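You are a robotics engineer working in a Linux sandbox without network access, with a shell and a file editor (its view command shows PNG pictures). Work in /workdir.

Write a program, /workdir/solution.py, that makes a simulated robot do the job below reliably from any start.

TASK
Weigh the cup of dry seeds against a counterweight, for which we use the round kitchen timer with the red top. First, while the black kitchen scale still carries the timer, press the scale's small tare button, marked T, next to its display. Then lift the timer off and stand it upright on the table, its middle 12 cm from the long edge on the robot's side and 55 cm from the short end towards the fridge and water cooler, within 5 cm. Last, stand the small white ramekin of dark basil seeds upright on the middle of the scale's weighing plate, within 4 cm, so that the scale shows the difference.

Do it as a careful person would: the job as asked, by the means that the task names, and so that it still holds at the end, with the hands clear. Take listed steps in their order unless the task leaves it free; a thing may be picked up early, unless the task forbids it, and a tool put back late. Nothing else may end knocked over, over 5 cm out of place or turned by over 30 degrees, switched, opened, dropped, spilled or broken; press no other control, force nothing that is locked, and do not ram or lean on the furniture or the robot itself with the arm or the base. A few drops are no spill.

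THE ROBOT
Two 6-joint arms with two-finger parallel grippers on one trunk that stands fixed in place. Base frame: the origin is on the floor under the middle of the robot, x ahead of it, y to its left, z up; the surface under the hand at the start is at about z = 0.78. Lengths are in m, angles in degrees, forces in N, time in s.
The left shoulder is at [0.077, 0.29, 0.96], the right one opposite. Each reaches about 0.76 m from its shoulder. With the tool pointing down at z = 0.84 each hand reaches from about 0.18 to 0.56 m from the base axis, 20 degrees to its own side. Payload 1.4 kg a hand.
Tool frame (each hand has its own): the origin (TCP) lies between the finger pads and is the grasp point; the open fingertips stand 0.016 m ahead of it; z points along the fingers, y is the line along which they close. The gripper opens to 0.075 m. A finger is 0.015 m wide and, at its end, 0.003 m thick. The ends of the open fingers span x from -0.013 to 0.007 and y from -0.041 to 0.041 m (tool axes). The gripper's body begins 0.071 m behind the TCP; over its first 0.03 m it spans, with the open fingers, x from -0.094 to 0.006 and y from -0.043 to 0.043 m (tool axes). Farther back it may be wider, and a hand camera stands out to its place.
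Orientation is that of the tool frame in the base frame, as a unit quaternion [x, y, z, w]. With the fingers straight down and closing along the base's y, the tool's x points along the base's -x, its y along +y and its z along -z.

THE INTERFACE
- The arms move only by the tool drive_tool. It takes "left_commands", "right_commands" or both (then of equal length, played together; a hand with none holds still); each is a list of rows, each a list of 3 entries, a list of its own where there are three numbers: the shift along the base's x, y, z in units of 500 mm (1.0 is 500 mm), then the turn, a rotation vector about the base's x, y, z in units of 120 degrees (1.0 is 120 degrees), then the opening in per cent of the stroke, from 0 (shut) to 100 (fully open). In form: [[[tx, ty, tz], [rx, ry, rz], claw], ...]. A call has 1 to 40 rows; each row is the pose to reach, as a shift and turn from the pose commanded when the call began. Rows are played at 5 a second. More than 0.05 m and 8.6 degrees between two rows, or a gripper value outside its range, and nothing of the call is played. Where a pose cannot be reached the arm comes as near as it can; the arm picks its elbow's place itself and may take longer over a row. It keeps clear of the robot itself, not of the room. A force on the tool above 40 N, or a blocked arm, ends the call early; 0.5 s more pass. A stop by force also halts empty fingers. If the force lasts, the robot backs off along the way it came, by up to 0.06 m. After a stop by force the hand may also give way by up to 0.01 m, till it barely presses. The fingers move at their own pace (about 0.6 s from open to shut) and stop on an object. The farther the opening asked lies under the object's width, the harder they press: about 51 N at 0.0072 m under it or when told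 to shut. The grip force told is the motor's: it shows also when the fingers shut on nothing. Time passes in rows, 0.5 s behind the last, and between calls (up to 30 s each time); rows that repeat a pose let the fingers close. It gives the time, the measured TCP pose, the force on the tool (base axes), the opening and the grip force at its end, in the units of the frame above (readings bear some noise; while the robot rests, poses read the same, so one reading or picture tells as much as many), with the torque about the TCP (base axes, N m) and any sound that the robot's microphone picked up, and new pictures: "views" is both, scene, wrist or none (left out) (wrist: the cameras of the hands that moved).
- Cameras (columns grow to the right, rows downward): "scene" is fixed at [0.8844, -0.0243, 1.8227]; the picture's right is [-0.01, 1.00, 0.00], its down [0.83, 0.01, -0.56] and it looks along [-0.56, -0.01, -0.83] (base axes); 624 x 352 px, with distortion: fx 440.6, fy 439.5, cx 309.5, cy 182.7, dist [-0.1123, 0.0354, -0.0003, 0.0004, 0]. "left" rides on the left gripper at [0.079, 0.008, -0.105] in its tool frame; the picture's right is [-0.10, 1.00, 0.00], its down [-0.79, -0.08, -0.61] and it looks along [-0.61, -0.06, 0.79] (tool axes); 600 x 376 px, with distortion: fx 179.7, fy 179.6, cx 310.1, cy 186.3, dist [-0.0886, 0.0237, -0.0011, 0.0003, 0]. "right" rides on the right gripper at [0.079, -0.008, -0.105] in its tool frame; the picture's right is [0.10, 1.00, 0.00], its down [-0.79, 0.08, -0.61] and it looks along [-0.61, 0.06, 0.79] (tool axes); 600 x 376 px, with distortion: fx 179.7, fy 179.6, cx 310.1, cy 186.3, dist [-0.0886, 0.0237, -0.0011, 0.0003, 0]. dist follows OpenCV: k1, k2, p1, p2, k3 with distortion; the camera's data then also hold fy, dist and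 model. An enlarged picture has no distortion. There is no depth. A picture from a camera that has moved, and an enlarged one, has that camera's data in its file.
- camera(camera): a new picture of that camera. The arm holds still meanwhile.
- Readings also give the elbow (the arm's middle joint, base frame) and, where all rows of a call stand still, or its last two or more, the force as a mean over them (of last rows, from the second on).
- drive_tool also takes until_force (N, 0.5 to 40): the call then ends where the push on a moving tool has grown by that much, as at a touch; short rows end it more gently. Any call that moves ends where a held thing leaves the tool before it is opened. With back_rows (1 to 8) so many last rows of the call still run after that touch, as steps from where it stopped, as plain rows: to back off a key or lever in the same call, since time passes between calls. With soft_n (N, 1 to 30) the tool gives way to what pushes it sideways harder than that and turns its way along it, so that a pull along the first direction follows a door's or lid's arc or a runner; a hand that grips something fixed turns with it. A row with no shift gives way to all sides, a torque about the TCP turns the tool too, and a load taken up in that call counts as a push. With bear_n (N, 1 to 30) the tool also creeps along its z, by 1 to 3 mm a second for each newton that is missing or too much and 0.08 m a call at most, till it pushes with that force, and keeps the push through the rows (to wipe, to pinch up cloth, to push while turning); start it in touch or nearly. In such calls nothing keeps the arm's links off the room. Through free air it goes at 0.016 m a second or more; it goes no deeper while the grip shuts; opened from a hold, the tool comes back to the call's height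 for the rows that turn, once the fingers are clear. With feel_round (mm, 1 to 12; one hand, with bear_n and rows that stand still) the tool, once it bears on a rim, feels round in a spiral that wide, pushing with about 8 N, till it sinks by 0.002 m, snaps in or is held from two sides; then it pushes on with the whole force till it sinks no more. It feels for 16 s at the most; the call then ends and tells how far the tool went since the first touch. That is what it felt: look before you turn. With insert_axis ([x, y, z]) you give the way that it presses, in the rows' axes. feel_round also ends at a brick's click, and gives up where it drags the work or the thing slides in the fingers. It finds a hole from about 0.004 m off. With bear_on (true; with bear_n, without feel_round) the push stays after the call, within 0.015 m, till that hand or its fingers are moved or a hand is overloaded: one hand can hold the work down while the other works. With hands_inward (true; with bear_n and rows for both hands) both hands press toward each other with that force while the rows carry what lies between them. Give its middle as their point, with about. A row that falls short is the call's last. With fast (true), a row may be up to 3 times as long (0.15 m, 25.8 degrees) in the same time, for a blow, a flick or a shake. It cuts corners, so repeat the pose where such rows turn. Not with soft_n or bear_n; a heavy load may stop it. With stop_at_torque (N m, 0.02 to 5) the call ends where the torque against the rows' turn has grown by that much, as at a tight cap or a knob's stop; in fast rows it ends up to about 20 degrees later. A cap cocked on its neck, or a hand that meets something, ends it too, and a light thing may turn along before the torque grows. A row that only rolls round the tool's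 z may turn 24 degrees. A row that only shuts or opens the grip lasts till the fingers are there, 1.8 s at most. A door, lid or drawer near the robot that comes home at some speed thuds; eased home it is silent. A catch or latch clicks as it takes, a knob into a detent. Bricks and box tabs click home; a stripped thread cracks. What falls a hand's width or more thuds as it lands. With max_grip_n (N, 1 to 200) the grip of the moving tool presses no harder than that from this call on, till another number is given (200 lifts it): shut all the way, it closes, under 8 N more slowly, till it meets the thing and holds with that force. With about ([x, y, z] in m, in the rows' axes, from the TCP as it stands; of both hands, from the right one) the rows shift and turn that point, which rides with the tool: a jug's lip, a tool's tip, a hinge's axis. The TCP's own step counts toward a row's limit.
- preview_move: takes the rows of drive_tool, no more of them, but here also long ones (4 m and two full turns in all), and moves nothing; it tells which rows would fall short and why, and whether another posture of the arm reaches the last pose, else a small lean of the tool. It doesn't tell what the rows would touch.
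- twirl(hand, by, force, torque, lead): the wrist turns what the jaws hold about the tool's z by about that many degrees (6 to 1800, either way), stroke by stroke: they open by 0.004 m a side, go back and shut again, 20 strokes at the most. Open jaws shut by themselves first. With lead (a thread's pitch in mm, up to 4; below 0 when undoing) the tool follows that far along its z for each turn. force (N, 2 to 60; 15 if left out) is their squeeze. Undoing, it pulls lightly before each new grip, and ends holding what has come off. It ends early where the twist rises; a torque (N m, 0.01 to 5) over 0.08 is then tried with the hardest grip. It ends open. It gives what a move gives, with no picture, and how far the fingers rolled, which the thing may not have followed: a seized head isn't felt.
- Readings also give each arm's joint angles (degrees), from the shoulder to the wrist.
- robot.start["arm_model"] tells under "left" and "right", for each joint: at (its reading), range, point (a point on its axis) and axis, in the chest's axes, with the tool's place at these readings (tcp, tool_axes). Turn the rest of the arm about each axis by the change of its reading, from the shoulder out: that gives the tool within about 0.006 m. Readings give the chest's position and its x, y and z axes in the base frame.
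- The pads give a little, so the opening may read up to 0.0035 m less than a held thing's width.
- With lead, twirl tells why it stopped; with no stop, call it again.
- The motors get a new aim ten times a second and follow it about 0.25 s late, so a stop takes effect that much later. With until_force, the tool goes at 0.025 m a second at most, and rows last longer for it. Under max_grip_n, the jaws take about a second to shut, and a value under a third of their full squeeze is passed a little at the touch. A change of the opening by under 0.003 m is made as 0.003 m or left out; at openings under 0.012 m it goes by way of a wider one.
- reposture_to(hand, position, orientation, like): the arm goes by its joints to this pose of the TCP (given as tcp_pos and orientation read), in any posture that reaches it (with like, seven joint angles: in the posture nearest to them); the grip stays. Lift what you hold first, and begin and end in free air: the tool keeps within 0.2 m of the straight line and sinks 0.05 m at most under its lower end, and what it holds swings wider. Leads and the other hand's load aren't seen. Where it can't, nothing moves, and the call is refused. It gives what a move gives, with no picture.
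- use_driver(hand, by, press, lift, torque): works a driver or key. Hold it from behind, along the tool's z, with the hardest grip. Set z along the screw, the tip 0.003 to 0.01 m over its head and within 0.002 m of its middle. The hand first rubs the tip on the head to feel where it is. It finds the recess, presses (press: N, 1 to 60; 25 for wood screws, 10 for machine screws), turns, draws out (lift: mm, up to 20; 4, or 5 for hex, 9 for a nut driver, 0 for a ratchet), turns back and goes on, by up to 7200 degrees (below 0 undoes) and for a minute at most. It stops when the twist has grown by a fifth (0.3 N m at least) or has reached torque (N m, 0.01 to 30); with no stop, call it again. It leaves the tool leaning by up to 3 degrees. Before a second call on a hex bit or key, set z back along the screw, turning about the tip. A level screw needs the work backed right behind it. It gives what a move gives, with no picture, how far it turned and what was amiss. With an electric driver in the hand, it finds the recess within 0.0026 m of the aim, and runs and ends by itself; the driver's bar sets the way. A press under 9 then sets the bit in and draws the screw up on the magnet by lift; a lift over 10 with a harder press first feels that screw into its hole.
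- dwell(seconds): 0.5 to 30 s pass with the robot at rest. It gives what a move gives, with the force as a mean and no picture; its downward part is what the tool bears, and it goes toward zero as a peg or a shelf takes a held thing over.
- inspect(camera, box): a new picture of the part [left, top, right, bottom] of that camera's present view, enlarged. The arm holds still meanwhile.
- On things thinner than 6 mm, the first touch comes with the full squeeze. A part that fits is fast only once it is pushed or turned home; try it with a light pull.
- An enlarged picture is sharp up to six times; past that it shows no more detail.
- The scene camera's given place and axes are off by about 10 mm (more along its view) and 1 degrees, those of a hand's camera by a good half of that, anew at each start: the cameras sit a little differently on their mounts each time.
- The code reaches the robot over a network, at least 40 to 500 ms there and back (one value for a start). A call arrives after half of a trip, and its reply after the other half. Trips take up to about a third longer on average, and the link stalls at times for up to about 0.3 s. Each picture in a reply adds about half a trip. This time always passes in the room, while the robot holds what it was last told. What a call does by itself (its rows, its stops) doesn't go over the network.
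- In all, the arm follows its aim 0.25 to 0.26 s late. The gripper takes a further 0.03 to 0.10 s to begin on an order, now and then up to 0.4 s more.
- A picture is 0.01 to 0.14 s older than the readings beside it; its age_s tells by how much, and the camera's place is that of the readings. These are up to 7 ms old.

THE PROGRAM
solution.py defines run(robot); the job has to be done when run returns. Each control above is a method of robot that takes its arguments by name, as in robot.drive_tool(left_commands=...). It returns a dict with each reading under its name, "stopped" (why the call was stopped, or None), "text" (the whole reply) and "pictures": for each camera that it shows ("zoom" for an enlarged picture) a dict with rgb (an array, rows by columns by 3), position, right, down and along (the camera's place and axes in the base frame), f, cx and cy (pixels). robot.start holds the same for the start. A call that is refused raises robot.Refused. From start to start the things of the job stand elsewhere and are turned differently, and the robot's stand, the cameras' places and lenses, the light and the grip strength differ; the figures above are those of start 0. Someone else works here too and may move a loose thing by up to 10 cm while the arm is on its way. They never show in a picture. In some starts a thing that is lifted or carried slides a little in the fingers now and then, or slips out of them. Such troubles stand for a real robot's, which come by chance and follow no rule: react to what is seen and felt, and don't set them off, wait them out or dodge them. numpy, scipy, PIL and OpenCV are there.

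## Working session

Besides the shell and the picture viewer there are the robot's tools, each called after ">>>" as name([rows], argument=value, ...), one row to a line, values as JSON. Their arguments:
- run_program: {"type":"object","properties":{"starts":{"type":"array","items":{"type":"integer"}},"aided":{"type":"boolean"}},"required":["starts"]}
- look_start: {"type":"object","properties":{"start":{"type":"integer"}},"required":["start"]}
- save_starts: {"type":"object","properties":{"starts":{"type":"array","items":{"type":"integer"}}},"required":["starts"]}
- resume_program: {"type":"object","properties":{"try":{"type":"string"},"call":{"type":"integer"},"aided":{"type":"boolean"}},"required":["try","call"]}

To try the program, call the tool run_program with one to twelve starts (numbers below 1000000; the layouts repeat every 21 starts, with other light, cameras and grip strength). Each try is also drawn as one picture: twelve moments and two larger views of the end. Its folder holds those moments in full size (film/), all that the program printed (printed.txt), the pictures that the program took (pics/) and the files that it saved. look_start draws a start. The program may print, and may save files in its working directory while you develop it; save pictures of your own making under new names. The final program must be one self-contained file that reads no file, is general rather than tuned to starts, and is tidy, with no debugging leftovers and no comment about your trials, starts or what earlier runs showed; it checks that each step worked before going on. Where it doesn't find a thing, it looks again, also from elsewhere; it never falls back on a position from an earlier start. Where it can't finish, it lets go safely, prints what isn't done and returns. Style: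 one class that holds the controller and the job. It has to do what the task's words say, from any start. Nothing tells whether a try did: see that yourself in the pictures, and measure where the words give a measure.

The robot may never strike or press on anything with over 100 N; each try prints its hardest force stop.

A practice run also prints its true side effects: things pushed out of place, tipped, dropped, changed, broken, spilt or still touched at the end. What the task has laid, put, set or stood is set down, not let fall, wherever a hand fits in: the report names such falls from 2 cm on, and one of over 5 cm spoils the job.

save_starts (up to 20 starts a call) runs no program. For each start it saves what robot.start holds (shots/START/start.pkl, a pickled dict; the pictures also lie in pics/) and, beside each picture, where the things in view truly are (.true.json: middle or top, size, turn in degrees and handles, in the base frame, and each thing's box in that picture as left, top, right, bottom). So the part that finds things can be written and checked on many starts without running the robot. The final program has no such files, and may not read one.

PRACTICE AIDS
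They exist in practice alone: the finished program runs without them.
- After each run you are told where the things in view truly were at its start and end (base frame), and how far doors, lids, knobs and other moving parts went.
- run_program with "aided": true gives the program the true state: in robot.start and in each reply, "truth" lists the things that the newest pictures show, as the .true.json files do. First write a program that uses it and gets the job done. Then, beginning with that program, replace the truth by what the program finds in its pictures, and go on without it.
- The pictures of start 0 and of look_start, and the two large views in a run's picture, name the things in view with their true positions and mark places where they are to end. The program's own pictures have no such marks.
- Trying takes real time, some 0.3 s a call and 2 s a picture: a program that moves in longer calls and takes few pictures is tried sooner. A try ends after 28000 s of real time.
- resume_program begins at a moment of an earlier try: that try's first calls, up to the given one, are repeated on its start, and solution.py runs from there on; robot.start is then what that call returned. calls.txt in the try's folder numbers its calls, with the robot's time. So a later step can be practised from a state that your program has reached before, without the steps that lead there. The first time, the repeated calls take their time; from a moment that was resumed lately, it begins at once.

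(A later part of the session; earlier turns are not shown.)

View /workdir/dev/w.png

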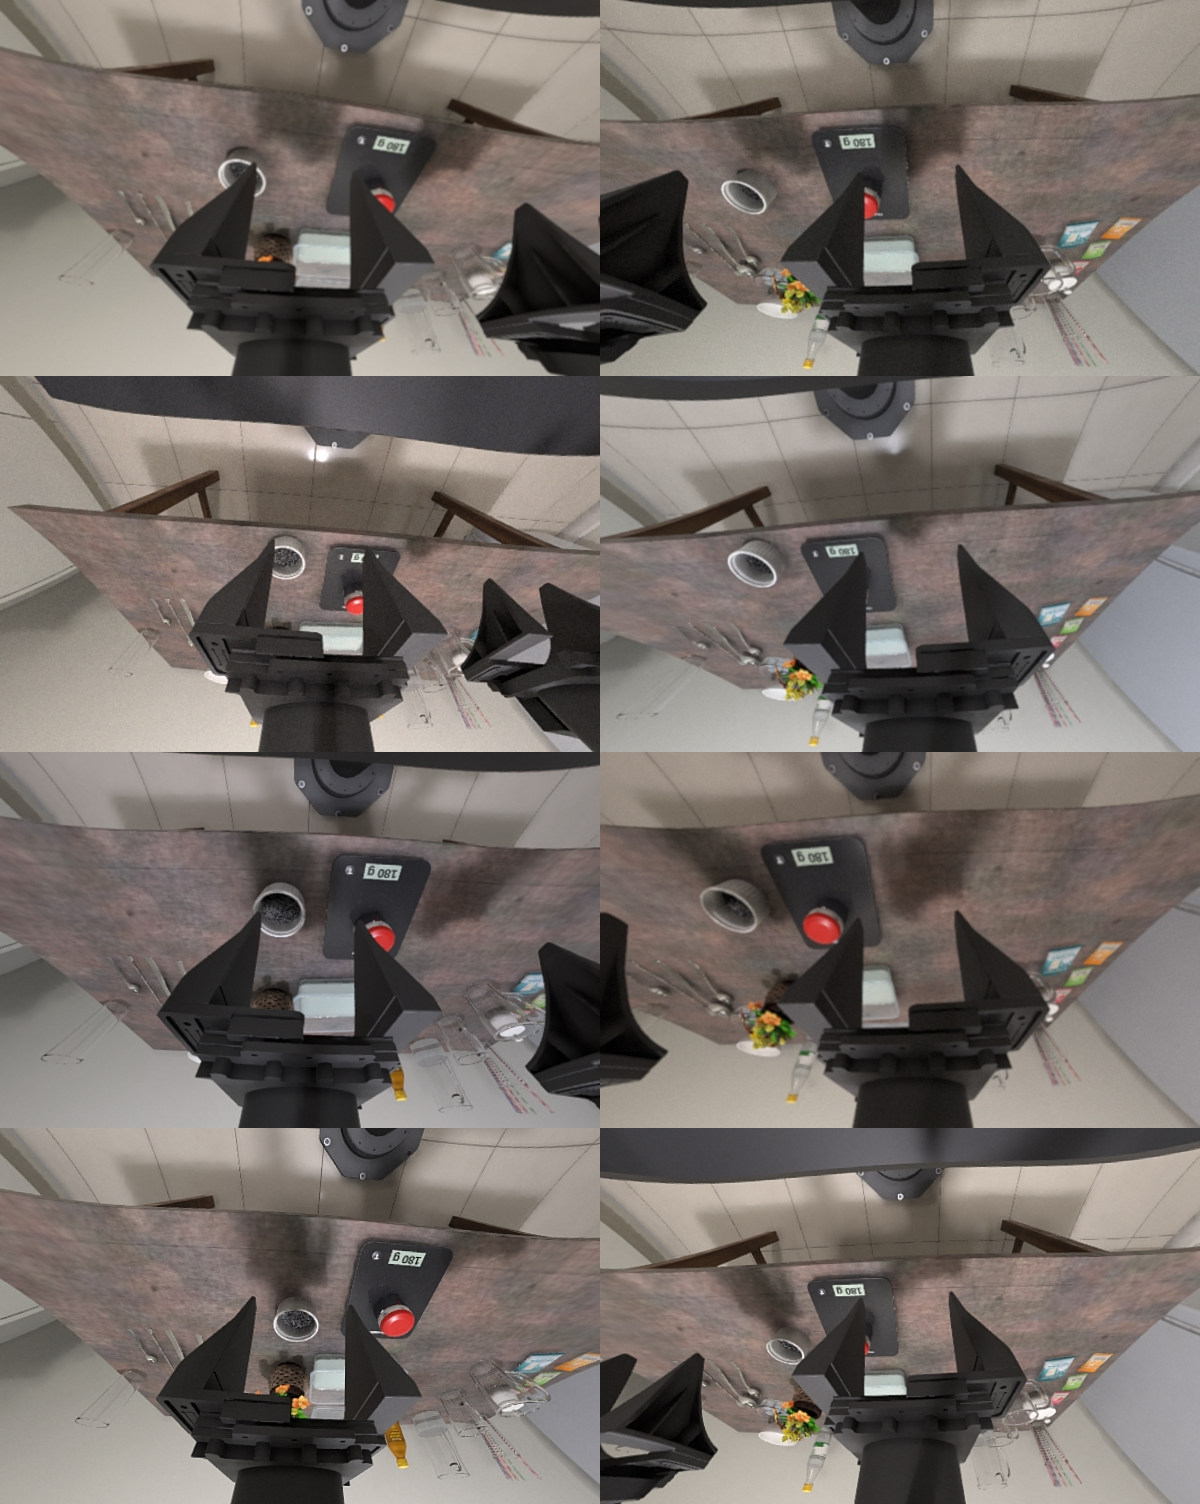

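```bash
cd /workdir; cat > dev/base.py <<'E'
import pickle, numpy as np, cv2
from scipy.spatial.transform import Rotation as Rot
DOWN = Rot.from_matrix(np.diag([-1., 1., -1.]))
class X:
    def __init__(s, robot):
        s.r = robot; s.last = robot.start; s.log = [('start', robot.start)]
        s.claw = {'left': 100, 'right': 100}
        s.T = {}
        s.take(robot.start)
    def take(s, rep):
        for t in rep.get('truth', []) if isinstance(rep.get('truth', []), list) else []:
            s.T[t['name']] = t
        if 'left_tcp_pos' in rep: s.last = rep
    def call(s, tag, fn, **k):
        rep = getattr(s.r, fn)(**k); s.log.append((tag, rep)); s.take(rep); return rep
    def pose(s, h):
        return np.array(s.last[h + '_tcp_pos']), Rot.from_quat(s.last[h + '_orientation'])
    def rel(s, h, d, rv=(0, 0, 0), claw=None, step=0.03, hold=0, tag='mv', **k):
        d = np.array(d, float); rv = np.array(rv, float)
        if claw is not None: s.claw[h] = claw
        n = int(max(1, np.ceil(np.linalg.norm(d) / step), np.ceil(np.degrees(np.linalg.norm(rv)) / 7)))
        rows = [[list(d * min(1, i / n) / .5), list(np.degrees(rv) * min(1, i / n) / 120), s.claw[h]] for i in range(1, n + 1 + hold)]
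        rep = s.call(tag, 'drive_tool', **{h + '_commands': rows}, **k)
        p, R = s.pose(h)
        print(tag, h, 't', rep['time'], 'd', d.round(4), 'p', p, 'rot', np.degrees((R * DOWN.inv()).as_rotvec()).round(1), 'F', rep[h + '_wrist_force'], 'w', rep[h + '_width'], rep[h + '_grasp_force'], rep['stopped'])
        return rep
    def go(s, h, p, R=DOWN, it=1, **k):
        for i in range(it):
            p0, R0 = s.pose(h)
            rep = s.rel(h, np.array(p) - p0, (R * R0.inv()).as_rotvec(), **k)
        return rep
    def save(s):
        pickle.dump(s.log, open('log.pkl', 'wb'))
E
cat dev/base.py > solution.py; cat >> solution.py <<'E'
def proj(pic, P):
    d = np.array(P) - pic['position']
    z = d @ pic['along']
    return np.array([pic['cx'] + pic['f'] * (d @ pic['right']) / z, pic['cy'] + pic['f'] * (d @ pic['down']) / z])
def run(robot):
    x = X(robot)
    print(type(robot.start['truth']), robot.start['truth'])
    T = dict(x.T)
    sc = robot.start['pictures']['scene']
    for n, r in (('kitchen scale', 55), ('ramekin', 30), ('kitchen timer', 25)):
        u, v = proj(sc, T[n]['centre'])
        rep = x.call('zoom ' + n, 'inspect', camera='scene', box=[int(u - r), int(v - r), int(u + r), int(v + r)])
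    print(rep['text']); print(rep.keys()); print({k: (v if k != 'rgb' else v.shape) for k, v in rep['pictures']['zoom'].items()})
    b = np.array(T['kitchen scale tare button']['centre']); t = np.array(T['kitchen timer']['centre']); r = np.array(T['ramekin']['centre'])
    x.go('left', [0.3, 0.38, 1.1], views='wrist', tag='Lsurvey')
    x.go('right', [b[0], b[1], 0.95], views='wrist', tag='overb')
    x.rel('right', [0, 0, 0], claw=50, hold=3, views='wrist', tag='half')
    x.rel('right', [0, 0, 0], claw=0, hold=3, views='wrist', tag='shut')
    x.call('zoomtip', 'inspect', camera='right', box=[260, 120, 360, 220])
    for z in (0.9, 0.86, 0.84):
        x.go('right', [b[0], b[1], z], views='wrist', tag='overb', it=2)
    x.call('zoomb', 'inspect', camera='right', box=[230, 90, 390, 230])
    x.go('right', [b[0], b[1], 0.95], claw=100)
    for z in (0.95, 0.9):
        x.go('right', [t[0], t[1], z], views='wrist', tag='overt', it=2)
    x.call('zoomt', 'inspect', camera='right', box=[230, 90, 390, 230])
    x.go('right', [t[0], t[1], 0.95])
    for z in (0.95, 0.88):
        x.go('right', [r[0], r[1], z], views='wrist', tag='overr', it=2)
    x.call('zoomr', 'inspect', camera='right', box=[230, 70, 390, 230])
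    x.go('right', [r[0], r[1], 0.99])
    x.save()
E
```

```text
(no output)
```

>>> run_program(starts=[0], aided=true)

```text
start 0: the program ran to its end; ended at 39 s after 28 calls; force stops 0; side effects: timer was dragged, not carried; picture: runs/002_start0/film.png
truly, at the start (base frame, m): kitchen scale tare button middle [0.299, -0.035, 0.799], slid to -0.0 (shut 0.0, open 0.002); kitchen timer middle [0.403, 0.02, 0.815], turned -90.0 degrees; table front strip top [0.375, 0.0, 0.78], turned -90.0 degrees; ramekin middle [0.358, -0.145, 0.803], turned 94.0 degrees; kitchen scale pan top [0.403, 0.02, 0.798], turned -90.0 degrees; dial middle [0.403, 0.02, 0.846], turned to 0.0 degrees (shut 0.0, open 355.0); kitchen scale middle [0.385, 0.02, 0.789], turned -90.0 degrees; artificial flower bunch middle [0.644, -0.193, 0.877], turned -90.0 degrees; woven flower basket middle [0.657, -0.185, 0.826], turned -90.0 degrees; clear plastic tub middle [0.65, 0.0, 0.812], turned -88.0 degrees; coconut jelly middle [0.649, 0.0, 0.79]; glass mug middle [0.612, 0.432, 0.846], turned 110.0 degrees
truly, at the end (base frame, m): kitchen scale tare button middle [0.299, -0.035, 0.799], slid to -0.0 (shut 0.0, open 0.002); kitchen timer middle [0.338, 0.042, 0.815], turned -88.0 degrees; table front strip top [0.375, 0.0, 0.78], turned -90.0 degrees; ramekin middle [0.358, -0.145, 0.803], turned 94.0 degrees; kitchen scale pan top [0.403, 0.02, 0.798], turned -90.0 degrees; dial middle [0.338, 0.042, 0.846], turned to 0.1 degrees (shut 0.0, open 355.0); kitchen scale middle [0.385, 0.02, 0.789], turned -90.0 degrees; artificial flower bunch middle [0.644, -0.193, 0.877], turned -90.0 degrees; woven flower basket middle [0.657, -0.185, 0.826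], turned -90.0 degrees; clear plastic tub middle [0.65, 0.0, 0.812], turned -88.0 degrees; coconut jelly middle [0.649, 0.0, 0.79]; glass mug middle [0.612, 0.432, 0.846], turned 110.0 degrees
truly, parts that move: kitchen scale tare button slides from 0 (shut) to 2 (open) mm: -0 at the start, -0 to -0 on the way, -0 at the end; dial turns from 0 (shut) to 355 (open) degrees: 0 at the start, 0 to 0.1 on the way, 0.1 at the end
-4.0, -0.4] w 0.0751 0.0 None
half right t 7.9 d [0. 0. 0.] p [ 0.2977 -0.0381  0.9529] rot [0.  0.1 0.2] F [-2.6, -3.3, -1.7] w 0.038 0.0 None
shut right t 10.0 d [0. 0. 0.] p [ 0.2978 -0.0381  0.9525] rot [0.  0.2 0.2] F [-3.2, -2.9, -1.2] w 0.0 39.1 None
overb right t 12.3 d [ 0.0012  0.0031 -0.0525] p [ 0.3015 -0.0324  0.9031] rot [ 0.7 -0.7 -0.2] F [0.5, -0.3, 2.5] w 0.0 39.6 None
overb right t 13.7 d [-0.0025 -0.0026 -0.0031] p [ 0.299  -0.0352  0.898 ] rot [-0.2  0.  -0.2] F [-4.2, -4.9, 0.2] w 0.0 39.4 None
overb right t 15.2 d [ 0.      0.0002 -0.038 ] p [ 0.2989 -0.0337  0.8615] rot [-0.1  0.   0.1] F [0.8, 0.0, 2.0] w 0.0 39.4 None
overb right t 16.5 d [ 0.0001 -0.0013 -0.0015] p [ 0.2987 -0.035   0.8579] rot [-0.1  0.1 -0.1] F [-1.2, -1.2, 1.7] w 0.0 39.1 None
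overb right t 18.0 d [ 0.0003  0.     -0.0179] p [ 0.2999 -0.0345  0.8413] rot [ 0.   0.  -0.1] F [-0.8, 0.8, 2.1] w 0.0 39.3 None
overb right t 19.3 d [-0.0009 -0.0005 -0.0013] p [ 0.2986 -0.0349  0.8391] rot [0. 0. 0.] F [0.1, 0.7, 1.0] w 0.0 38.9 None
mv right t 21.9 d [ 4.000e-04 -1.000e-04  1.109e-01] p [ 0.297  -0.0373  0.9413] rot [-0.8  0.9  0.3] F [-0.8, -0.6, -2.6] w 0.0748 0.0 None
overt right t 23.6 d [0.106  0.0573 0.0087] p [0.365  0.0017 0.9557] rot [ 0.7 -0.9  0. ] F [-6.1, -5.4, -2.5] w 0.0748 0.1 None
overt right t 24.9 d [ 0.038   0.0183 -0.0057] p [0.3668 0.0032 0.9537] rot [ 0.7 -0.9  0. ] F [-5.4, -2.8, -1.6] w 0.0748 0.0 None
overt right t 26.6 d [ 0.0362  0.0168 -0.0537] p [0.395  0.0142 0.9091] rot [ 0.1  0.  -0.3] F [-3.3, -2.7, -1.2] w 0.0748 0.0 None
overt right t 28.0 d [ 0.008   0.0058 -0.0091] p [0.3992 0.0175 0.9033] rot [ 0.2 -0.3  0. ] F [-7.6, -4.9, -1.6] w 0.0748 0.0 None
mv right t 30.0 d [0.0038 0.0025 0.0467] p [0.3991 0.017  0.9009] rot [ 0.3 -0.1  0. ] F [1.2, 0.8, -0.5] w 0.0748 0.0 None
overr right t 32.1 d [-0.0411 -0.162   0.0491] p [ 0.3632 -0.1439  0.9511] rot [ 0.  -0.3 -0.3] F [4.9, 3.8, 1.3] w 0.0748 0.1 None
overr right t 33.4 d [-0.0052 -0.0011 -0.0011] p [ 0.3571 -0.1465  0.9493] rot [-0.2  0.5  0. ] F [0.4, 0.1, -0.1] w 0.0748 0.0 None
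overr right t 35.1 d [ 0.0009  0.0015 -0.0693] p [ 0.3585 -0.1447  0.8855] rot [ 0.2 -0.8  0.1] F [-0.1, -0.7, 2.1] w 0.0748 0.1 None
overr right t 36.5 d [-0.0005 -0.0003 -0.0055] p [ 0.3581 -0.1451  0.8797] rot [ 0.3 -0.2  0.3] F [0.4, 0.9, 1.5] w 0.0748 0.0 None
mv right t 39.2 d [-1.000e-04  1.000e-04  1.103e-01] p [ 0.3556 -0.1464  0.9811] rot [-0.5  1.1  0.3] F [-0.8, -1.0, -1.9] w 0.0748 0.1 None
```

```bash
cd /workdir; ls runs/002_start0 runs/002_start0/pics; cat runs/002_start0/printed.txt | cut -c1-1500 | head -60; cat runs/002_start0/calls.txt | cut -c1-200
```

```text
runs/002_start0:
calls.txt
film
film.png
log.pkl
pics
printed.txt
solution.py

runs/002_start0/pics:
000_left.json
000_left.png
000_right.json
000_right.png
000_scene.json
000_scene.png
001_zoom.json
001_zoom.png
002_zoom.json
002_zoom.png
003_zoom.json
003_zoom.png
004_left.json
004_left.png
005_right.json
005_right.png
007_right.json
007_right.png
008_right.json
008_right.png
009_zoom.json
009_zoom.png
010_right.json
010_right.png
012_right.json
012_right.png
013_right.json
013_right.png
014_right.json
014_right.png
015_right.json
015_right.png
017_right.json
017_right.png
018_zoom.json
018_zoom.png
020_right.json
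020_right.png
022_right.json
022_right.png
023_right.json
023_right.png
024_right.json
024_right.png
025_zoom.json
025_zoom.png
028_right.json
028_right.png
029_right.json
029_right.png
030_right.json
030_right.png
032_right.json
032_right.png
033_zoom.json
033_zoom.png
<class 'list'> [{'name': 'kitchen scale tare button', 'centre': [0.299, -0.035, 0.799], 'handles': [[0.299, -0.035, 0.801]], 'moves': 'slides', 'axis': [0.0, 0.0, -1.0], 'now': -0.0, 'shut_open': [0.0, 0.002]}, {'name': 'kitchen timer', 'centre': [0.403, 0.02, 0.815], 'size': [0.062, 0.062, 0.034], 'yaw': -90.0, 'tilt': 0, 'foot_top_z': [0.798, 0.832]}, {'name': 'table front strip', 'top': [0.375, 0.0, 0.78], 'size': [1.12, 0.24], 'yaw': -90.0}, {'name': 'ramekin', 'centre': [0.358, -0.145, 0.803], 'size': [0.09, 0.088, 0.046], 'yaw': 94.0, 'tilt': 0, 'foot_top_z': [0.78, 0.826]}, {'name': 'kitchen scale pan', 'top': [0.403, 0.02, 0.798], 'size': [0.146, 0.14], 'yaw': -90.0}, {'name': 'dial', 'centre': [0.403, 0.02, 0.846], 'moves': 'turns', 'axis': [0.0, 0.0, -1.0], 'pivot': [0.403, 0.02, 0.837], 'now': 0.0, 'shut_open': [0.0, 355.0]}, {'name': 'kitchen scale', 'centre': [0.385, 0.02, 0.789], 'size': [0.17, 0.22, 0.018], 'yaw': -90.0, 'tilt': 0, 'foot_top_z': [0.78, 0.798]}, {'name': 'artificial flower bunch', 'centre': [0.644, -0.193, 0.877], 'size': [0.133, 0.173, 0.15], 'yaw': -90.0, 'tilt': 0, 'foot_top_z': [0.802, 0.952]}, {'name': 'woven flower basket', 'centre': [0.657, -0.185, 0.826], 'size': [0.111, 0.111, 0.093], 'yaw': -90.0, 'tilt': 0, 'foot_top_z': [0.78, 0.873]}, {'name': 'clear plastic tub', 'centre': [0.65, 0.0, 0.812], 'size': [0.251, 0.178, 0.064], 'yaw': -88.0, 'tilt': 0, 'foot_top_z': [0.78, 0.844]}, {'name': 'coconut jelly', 'centre': [0.649, 0.0, 0.79],
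6.92 times; it has an f, cx and cy of its own
dict_keys(['stopped', 'text', '6.92 times; it has an f, cx and cy of its own', 'truth', 'pictures'])
{'position': array([ 0.8844, -0.0243,  1.8227]), 'right': array([-0.0125,  0.9999,  0.    ]), 'down': array([ 0.8287,  0.0104, -0.5596]), 'along': array([-0.5596, -0.007 , -0.8287]), 'f': 3049.3, 'cx': 176.2, 'cy': -280.1, 'age_s': 0.056, 'rgb': (350, 624, 3)}
Lsurvey left t 3.8 d [-0.01    0.2537  0.1098] p [0.3053 0.2268 1.0298] rot [0.7 0.2 0. ] F [-0.1, -0.6, -3.2] w 0.0751 0.0 None
overb right t 5.8 d [-0.0016  0.109  -0.0397] p [ 0.2972 -0.0388  0.9525] rot [0.  0.3 0.3] F [-4.1, -4.0, -0.4] w 0.0751 0.0 None
half right t 7.9 d [0. 0. 0.] p [ 0.2977 -0.0381  0.9529] rot [0.  0.1 0.2] F [-2.6, -3.3, -1.7] w 0.038 0.0 None
shut right t 10.0 d [0. 0. 0.] p [ 0.2978 -0.0381  0.9525] rot [0.  0.2 0.2] F [-3.2, -2.9, -1.2] w 0.0 39.1 None
overb right t 12.3 d [ 0.0012  0.0031 -0.0525] p [ 0.3015 -0.0324  0.9031] rot [ 0.7 -0.7 -0.2] F [0.5, -0.3, 2.5] w 0.0 39.6 None
overb right t 13.7 d [-0.0025 -0.0026 -0.0031] p [ 0.299  -0.0352  0.898 ] rot [-0.2  0.  -0.2] F [-4.2, -4.9, 0.2] w 0.0 39.4 None
overb right t 15.2 d [ 0.      0.0002 -0.038 ] p [ 0.2989 -0.0337  0.8615] rot [-0.1  0.   0.1] F [0.8, 0.0, 2.0] w 0.0 39.4 None
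overb right t 16.5 d [ 0.0001 -0.0013 -0.0015] p [ 0.2987 -0.035   0.8579] rot [-0.1  0.1 -0.1] F [-1.2, -1.2, 1.7] w 0.0 39.1 None
overb right t 18.0 d [ 0.0003  0.     -0.0179] p [ 0.2999 -0.0345  0.8413] rot [ 0.   0.  -0.1] F [-0.8, 0.8, 2.1] w 0.0 39.3 None
overb right t 19.3 d [-0.0009 -0.0005 -0.0013] p [ 0.2986 -0.0349  0.8391] rot [0. 0. 0.] F [0.1, 0.7, 1.0] w 0.0 38.9 None
mv right t 21.9 d [ 4.000e-04 -1.000e-04  1.109e-01] p [ 0.297  -0.0373  0.9413] rot [-0.8  0.9  0.3] F [-0.8, -0.6, -2.6] w 0.0748 0.0 None
overt right t 23.6 d [0.106  0.0573 0.0087] p [0.365  0.0017 0.9557] rot [ 0.7 -0.9  0. ] F [-6.1, -5.4, -2.5] w 0.0748 0.1 None
overt right t 24.9 d [ 0.038   0.0183 -0.0057] p [0.3668 0.0032 0.9537] rot [ 0.7 -0.9  0. ] F [-5.4, -2.8, -1.6] w 0.0748 0.0 None
overt right t 26.6 d [ 0.0362  0.0168 -0.0537] p [0.395  0.0142 0.9091] rot [ 0.1  0.  -0.3] F [-3.3, -2.7, -1.2] w 0.0748 0.0 None
overt right t 28.0 d [ 0.008   0.0058 -0.0091] p [0.3992 0.0175 0.9033] rot [ 0.2 -0.3  0. ] F [-7.6, -4.9, -1.6] w 0.0748 0.0 None
mv right t 30.0 d [0.0038 0.0025 0.0467] p [0.3991 0.017  0.9009] rot [ 0.3 -0.1  0. ] F [1.2, 0.8, -0.5] w 0.0748 0.0 None
overr right t 32.1 d [-0.0411 -0.162   0.0491] p [ 0.3632 -0.1439  0.9511] rot [ 0.  -0.3 -0.3] F [4.9, 3.8, 1.3] w 0.0748 0.1 None
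overr right t 33.4 d [-0.0052 -0.0011 -0.0011] p [ 0.3571 -0.1465  0.9493] rot [-0.2  0.5  0. ] F [0.4, 0.1, -0.1] w 0.0748 0.0 None
overr right t 35.1 d [ 0.0009  0.0015 -0.0693] p [ 0.3585 -0.1447  0.8855] rot [ 0.2 -0.8  0.1] F [-0.1, -0.7, 2.1] w 0.0748 0.1 None
overr right t 36.5 d [-0.0005 -0.0003 -0.0055] p [ 0.3581 -0.1451  0.8797] rot [ 0.3 -0.2  0.3] F [0.4, 0.9, 1.5] w 0.0748 0.0 None
mv right t 39.2 d [-1.000e-04  1.000e-04  1.103e-01] p [ 0.3556 -0.1464  0.9811] rot [-0.5  1.1  0.3] F [-0.8, -1.0, -1.9] w 0.0748 0.1 None
1 0.2 s inspect
2 0.9 s inspect
3 1.6 s inspect
4 3.8 s drive_tool
5 5.8 s drive_tool
6 7.9 s drive_tool
7 10.0 s drive_tool
8 10.6 s inspect
9 12.3 s drive_tool
10 13.7 s drive_tool
11 15.2 s drive_tool
12 16.5 s drive_tool
13 18.0 s drive_tool
14 19.3 s drive_tool
15 19.9 s inspect
16 21.9 s drive_tool
17 23.6 s drive_tool
18 24.9 s drive_tool
19 26.6 s drive_tool
20 28.0 s drive_tool
21 28.6 s inspect
22 30.0 s drive_tool
23 32.1 s drive_tool
24 33.4 s drive_tool
25 35.1 s drive_tool
26 36.5 s drive_tool
27 37.2 s inspect
28 39.2 s drive_tool
```

View /workdir/runs/002_start0/film.png

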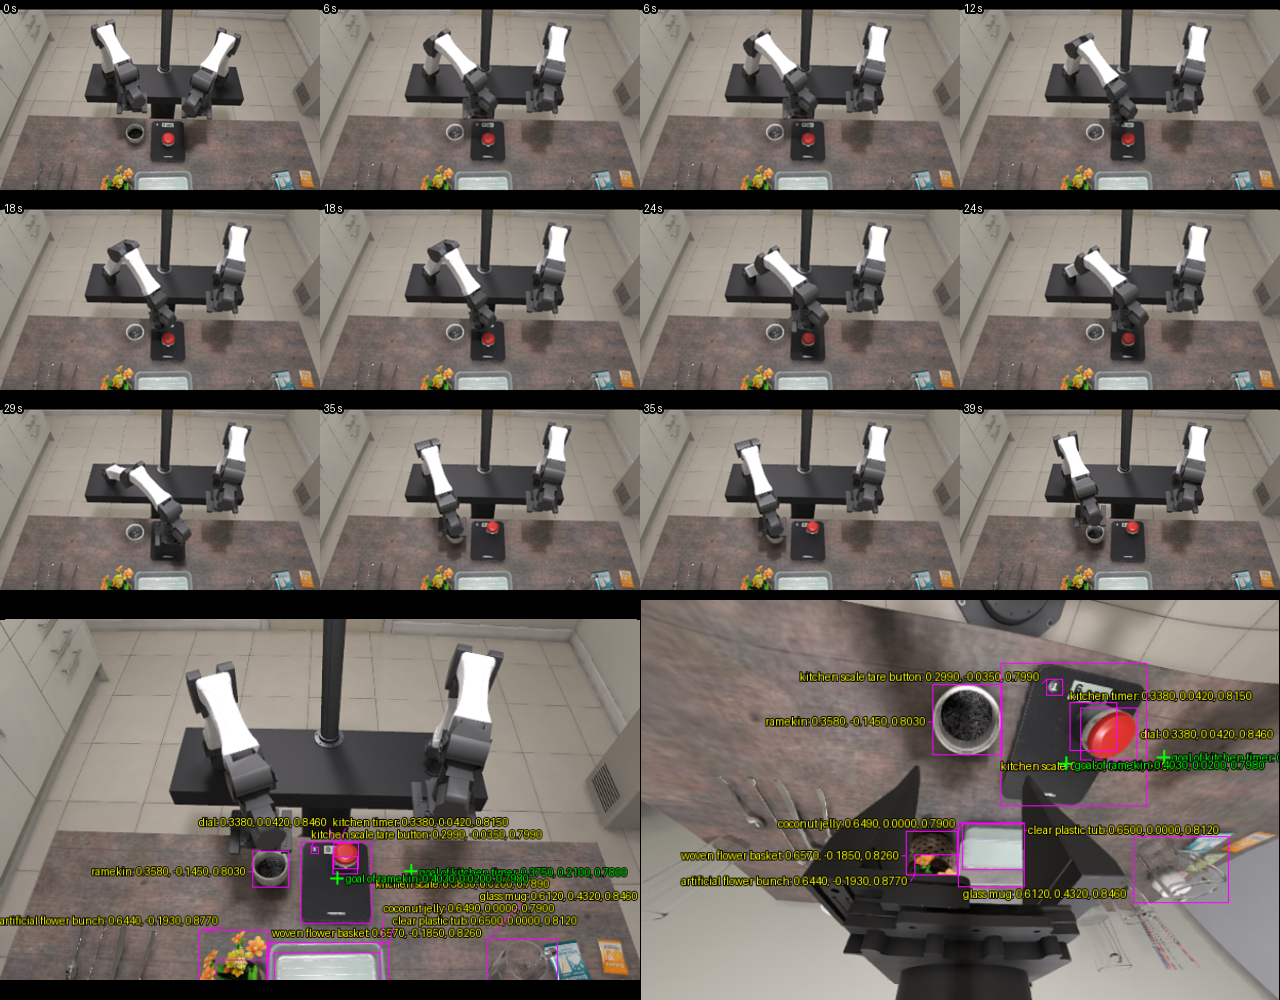

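```bash
cd /workdir; python3 -c "
import pickle
L=pickle.load(open('runs/002_start0/log.pkl','rb'))
for i,(tag,r) in enumerate(L):
    t=[t['centre'] for t in r.get('truth',[]) if t['name']=='kitchen timer']
    print(i,tag,t, list(r['pictures']) if 'pictures' in r else None)
for i in (4,17,22,23): print(L[i][1]['text']); print()
"
python3 - <<'E'
import cv2,numpy as np
d='/workdir/runs/002_start0/pics/'
def ld(n):
    im=cv2.imread(d+n+'.png'); o=np.zeros((376,624,3),np.uint8); o[:im.shape[0],:im.shape[1]]=im[:376,:624]; cv2.putText(o,n,(5,20),0,0.6,(0,255,255),1); return o
ns=['001_zoom','002_zoom','003_zoom','009_zoom','018_zoom','025_zoom','033_zoom','004_left']
cv2.imwrite('/workdir/dev/a.png',np.vstack([np.hstack([ld(n) for n in ns[i:i+2]]) for i in range(0,8,2)]))
ns=['005_right','008_right','012_right','017_right','022_right','024_right','029_right','032_right']
cv2.imwrite('/workdir/dev/b.png',np.vstack([np.hstack([ld(n) for n in ns[i:i+2]]) for i in range(0,8,2)]))
E
```

```text
0 start [[0.403, 0.02, 0.815]] ['scene', 'right', 'left']
1 zoom kitchen scale [[0.403, 0.02, 0.815]] ['zoom']
2 zoom ramekin [[0.403, 0.02, 0.815]] ['zoom']
3 zoom kitchen timer [[0.403, 0.02, 0.815]] ['zoom']
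4 Lsurvey [[0.403, 0.02, 0.815]] ['left']
5 overb [[0.403, 0.02, 0.815]] ['right']
6 half [[0.403, 0.02, 0.815]] ['right']
7 shut [[0.403, 0.02, 0.815]] ['right']
8 zoomtip [[0.403, 0.02, 0.815]] ['zoom']
9 overb [[0.403, 0.02, 0.815]] ['right']
10 overb [[0.403, 0.02, 0.815]] ['right']
11 overb [[0.403, 0.02, 0.815]] ['right']
12 overb [[0.403, 0.02, 0.815]] ['right']
13 overb [[0.403, 0.02, 0.815]] ['right']
14 overb [[0.403, 0.02, 0.815]] ['right']
15 zoomb [[0.403, 0.02, 0.815]] ['zoom']
16 mv [[0.403, 0.02, 0.815]] []
17 overt [[0.403, 0.02, 0.815]] ['right']
18 overt [[0.403, 0.02, 0.815]] ['right']
19 overt [[0.374, 0.03, 0.815]] ['right']
20 overt [[0.338, 0.042, 0.815]] ['right']
21 zoomt [[0.338, 0.042, 0.815]] ['zoom']
22 mv [[0.338, 0.042, 0.815]] []
23 overr [[0.338, 0.042, 0.815]] ['right']
24 overr [[0.338, 0.042, 0.815]] ['right']
25 overr [[0.338, 0.042, 0.815]] ['right']
26 overr [[0.338, 0.042, 0.815]] ['right']
27 zoomr [[0.338, 0.042, 0.815]] ['zoom']
28 mv [[0.338, 0.042, 0.815]] []
time: 3.8
left_tcp_pos: [0.3053, 0.2268, 1.0298]
left_orientation: [0.0, 1.0, 0.006, -0.002]
left_wrist_force: [-0.1, -0.6, -3.2]
left_wrist_torque: [0.03, -0.07, -0.01]
left_width: 0.0751
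left_grasp_force: 0.0
left_joint angles: [14.5, 7.1, 0.0, 85.7, 87.6, 90.6, 14.5]
left_elbow: [0.111, 0.287, 1.2219]
left hand out of reach, approached as far as the arm can: row 5 (row 5: joint 4 at its end (1 is at the shoulder); short by 0.028 m and 0.0 degrees)
right_tcp_pos: [0.3006, -0.144, 0.9897]
right_orientation: [-0.003, 1.0, 0.0, 0.0]
right_wrist_force: [-0.6, 0.2, 0.2]
right_wrist_torque: [0.0, 0.01, 0.01]
right_width: 0.0751
right_grasp_force: 0.1
right_joint angles: [28.8, 11.5, 0.0, 89.7, 78.8, 90.0, 28.5]
right_elbow: [0.124, -0.265, 1.219]
left joints allow a turn about the tool's z of: [140.0, -110.0]
chest position: [-0.0, 0.0, 0.96]
chest axes: [[1.0, 0.0, 0.0], [0.0, 1.0, 0.0], [0.0, 0.0, 1.0]]

time: 23.6
left_tcp_pos: [0.3059, 0.2267, 1.0309]
left_orientation: [0.0, 1.0, 0.005, 0.0]
left_wrist_force: [-0.3, -0.7, -1.5]
left_wrist_torque: [0.02, -0.03, 0.06]
left_width: 0.0751
left_grasp_force: 0.0
left_joint angles: [14.5, 7.0, 0.0, 85.6, 87.6, 90.5, 14.5]
left_elbow: [0.111, 0.287, 1.2219]
right_tcp_pos: [0.365, 0.0017, 0.9557]
right_orientation: [0.0, 1.0, 0.006, 0.008]
right_wrist_force: [-6.1, -5.4, -2.5]
right_wrist_torque: [0.02, -0.02, -0.07]
right_width: 0.0748
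right_grasp_force: 0.1
right_joint angles: [40.9, 46.1, 0.0, 45.5, 87.3, 90.0, 40.8]
right_elbow: [0.219, -0.162, 1.1431]
right hand out of reach, approached as far as the arm can: row 4 (row 4: joint 4 at its end (1 is at the shoulder); short by 0.016 m and 0.0 degrees)
right joints allow a turn about the tool's z of: [70.0, 0.0]
chest position: [-0.0, 0.0, 0.96]
chest axes: [[1.0, 0.0, 0.0], [0.0, 1.0, 0.0], [0.0, 0.0, 1.0]]

time: 30.0
left_tcp_pos: [0.3059, 0.2267, 1.0312]
left_orientation: [0.0, 1.0, 0.005, 0.0]
left_wrist_force: [0.1, -0.7, -1.5]
left_wrist_torque: [0.01, -0.05, 0.04]
left_width: 0.0751
left_grasp_force: 0.0
left_joint angles: [14.5, 7.0, 0.0, 85.5, 87.6, 90.5, 14.5]
left_elbow: [0.1101, 0.2872, 1.2221]
right_tcp_pos: [0.3991, 0.017, 0.9009]
right_orientation: [0.0, 1.0, 0.003, 0.001]
right_wrist_force: [1.2, 0.8, -0.5]
right_wrist_torque: [-0.05, -0.02, -0.03]
right_width: 0.0748
right_grasp_force: 0.0
right_joint angles: [39.6, 60.1, 0.0, 32.4, 87.2, 89.9, 39.6]
right_elbow: [0.2519, -0.1419, 1.0919]
right hand out of reach, approached as far as the arm can: row 1 (row 1: joint 4 at its end (1 is at the shoulder); short by 0.021 m and 0.0 degrees)
right joints allow a turn about the tool's z of: [80.0, 0.0]
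chest position: [-0.0, 0.0, 0.96]
chest axes: [[1.0, 0.0, 0.0], [0.0, 1.0, 0.0], [0.0, 0.0, 1.0]]

time: 32.1
left_tcp_pos: [0.3059, 0.2267, 1.0313]
left_orientation: [0.0, 1.0, 0.004, 0.0]
left_wrist_force: [1.5, 1.0, -1.3]
left_wrist_torque: [0.01, -0.04, 0.03]
left_width: 0.0751
left_grasp_force: 0.1
left_joint angles: [14.5, 7.0, 0.0, 85.5, 87.6, 90.5, 14.5]
left_elbow: [0.1101, 0.2872, 1.2221]
right_tcp_pos: [0.3632, -0.1439, 0.9511]
right_orientation: [0.003, 1.0, 0.0, 0.003]
right_wrist_force: [4.9, 3.8, 1.3]
right_wrist_torque: [-0.07, -0.07, -0.07]
right_width: 0.0748
right_grasp_force: 0.1
right_joint angles: [24.2, 24.0, 0.0, 82.0, 73.8, 90.1, 24.5]
right_elbow: [0.176, -0.248, 1.2011]
right joints allow a turn about the tool's z of: [90.0, -150.0]
chest position: [-0.0, 0.0, 0.96]
chest axes: [[1.0, 0.0, 0.0], [0.0, 1.0, 0.0], [0.0, 0.0, 1.0]]
```

View /workdir/dev/a.png

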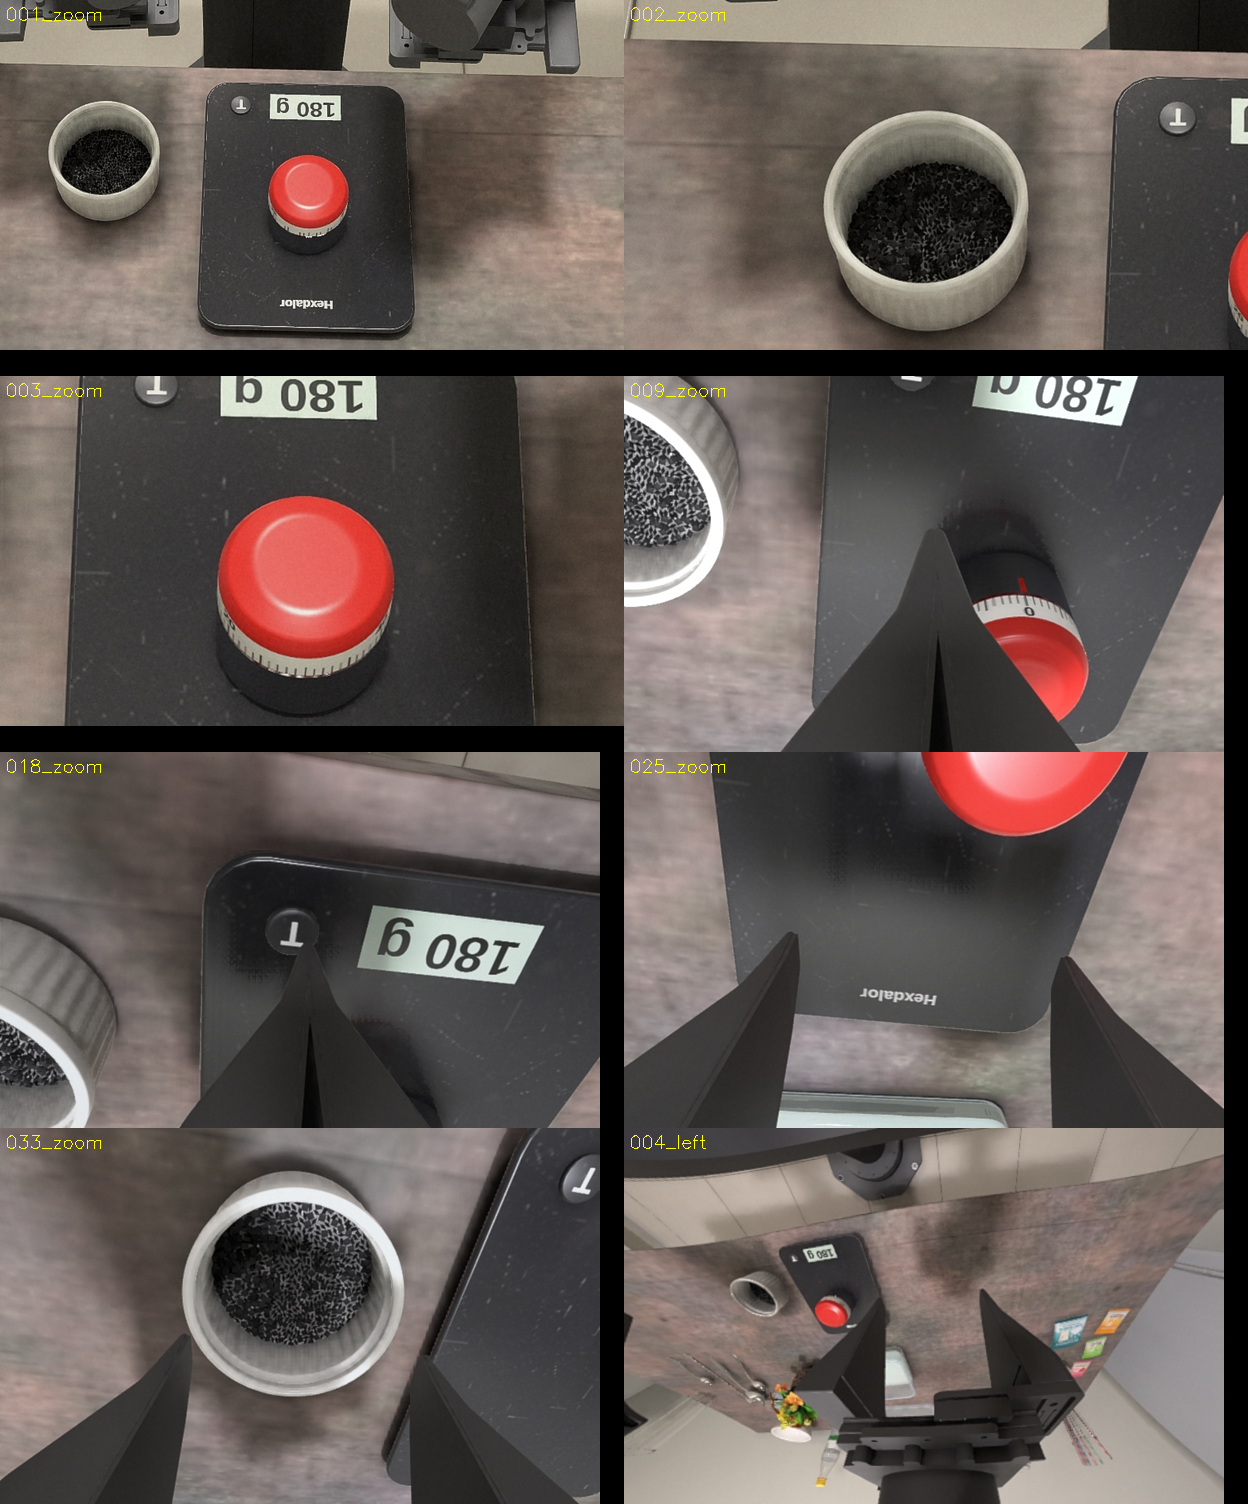

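View /workdir/dev/b.png

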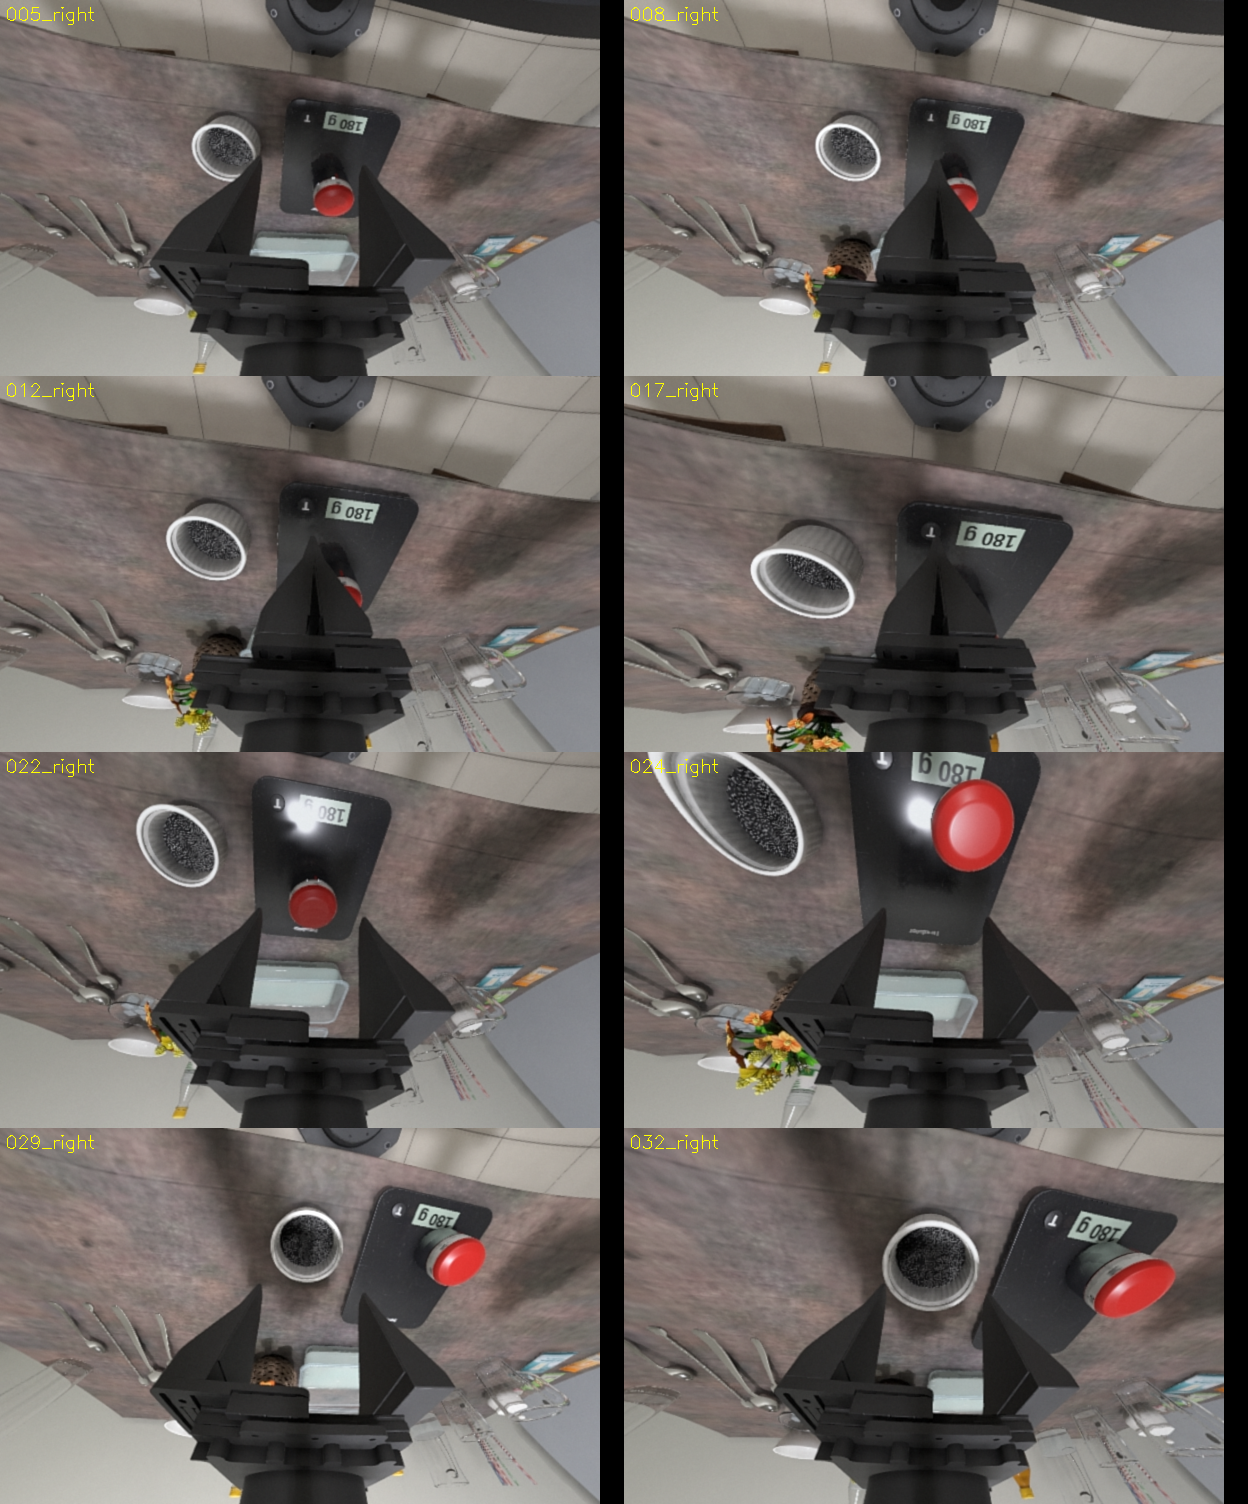

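```bash
cd /workdir; cat > dev/geo.py <<'E'
import numpy as np, cv2, pickle
from scipy.spatial.transform import Rotation as Rot
def axes(p): 
    M=np.array([p['right'],p['down'],p['along']],float).T
    return Rot.from_matrix(M).as_matrix()
def K(p): return np.array([[p['f'],0,p['cx']],[0,p.get('fy',p['f']),p['cy']],[0,0,1.]])
def project(p,P,R=None,C=None):
    R=axes(p) if R is None else R; C=p['position'] if C is None else C
    q=(np.asarray(P,float)-C)@R
    x=q[...,0]/q[...,2]; y=q[...,1]/q[...,2]
    k1,k2,p1,p2,k3=p.get('dist',np.zeros(5)); r2=x*x+y*y; g=1+k1*r2+k2*r2**2+k3*r2**3
    xd=x*g+2*p1*x*y+p2*(r2+2*x*x); yd=y*g+p1*(r2+2*y*y)+2*p2*x*y
    return np.stack([p['cx']+p['f']*xd,p['cy']+p.get('fy',p['f'])*yd],-1)
def ortho(p,z,x0,x1,y0,y1,res,R=None,C=None):
    xs=np.arange(x0,x1,res); ys=np.arange(y0,y1,res)
    X,Y=np.meshgrid(xs,ys,indexing='ij')
    uv=project(p,np.stack([X,Y,np.full_like(X,z)],-1),R,C).astype(np.float32)
    return cv2.remap(p['rgb'],uv[...,0],uv[...,1],cv2.INTER_LINEAR)
E
cd dev; python3 - <<'E'
from geo import *
L=pickle.load(open('../runs/002_start0/log.pkl','rb'))
p=L[1][1]['pictures']['zoom']
o=ortho(p,0.798,0.24,0.54,-0.22,0.15,0.0004)
for x in np.arange(0.24,0.54,0.02): cv2.putText(o,'%.2f'%x,(0,int((x-0.24)/0.0004)),0,0.35,(255,255,0)); cv2.line(o,(30,int((x-0.24)/0.0004)),(40,int((x-0.24)/0.0004)),(255,255,0))
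for P in [(0.299,-0.035),(0.275,-0.065),(0.275,0.105),(0.495,-0.065),(0.495,0.105)]:
    cv2.drawMarker(o,(int((P[1]+0.22)/0.0004),int((P[0]-0.24)/0.0004)),(0,255,0),0,10)
cv2.imwrite('a.png',o[:,:,::-1])
E
```

```text
(no output)
```

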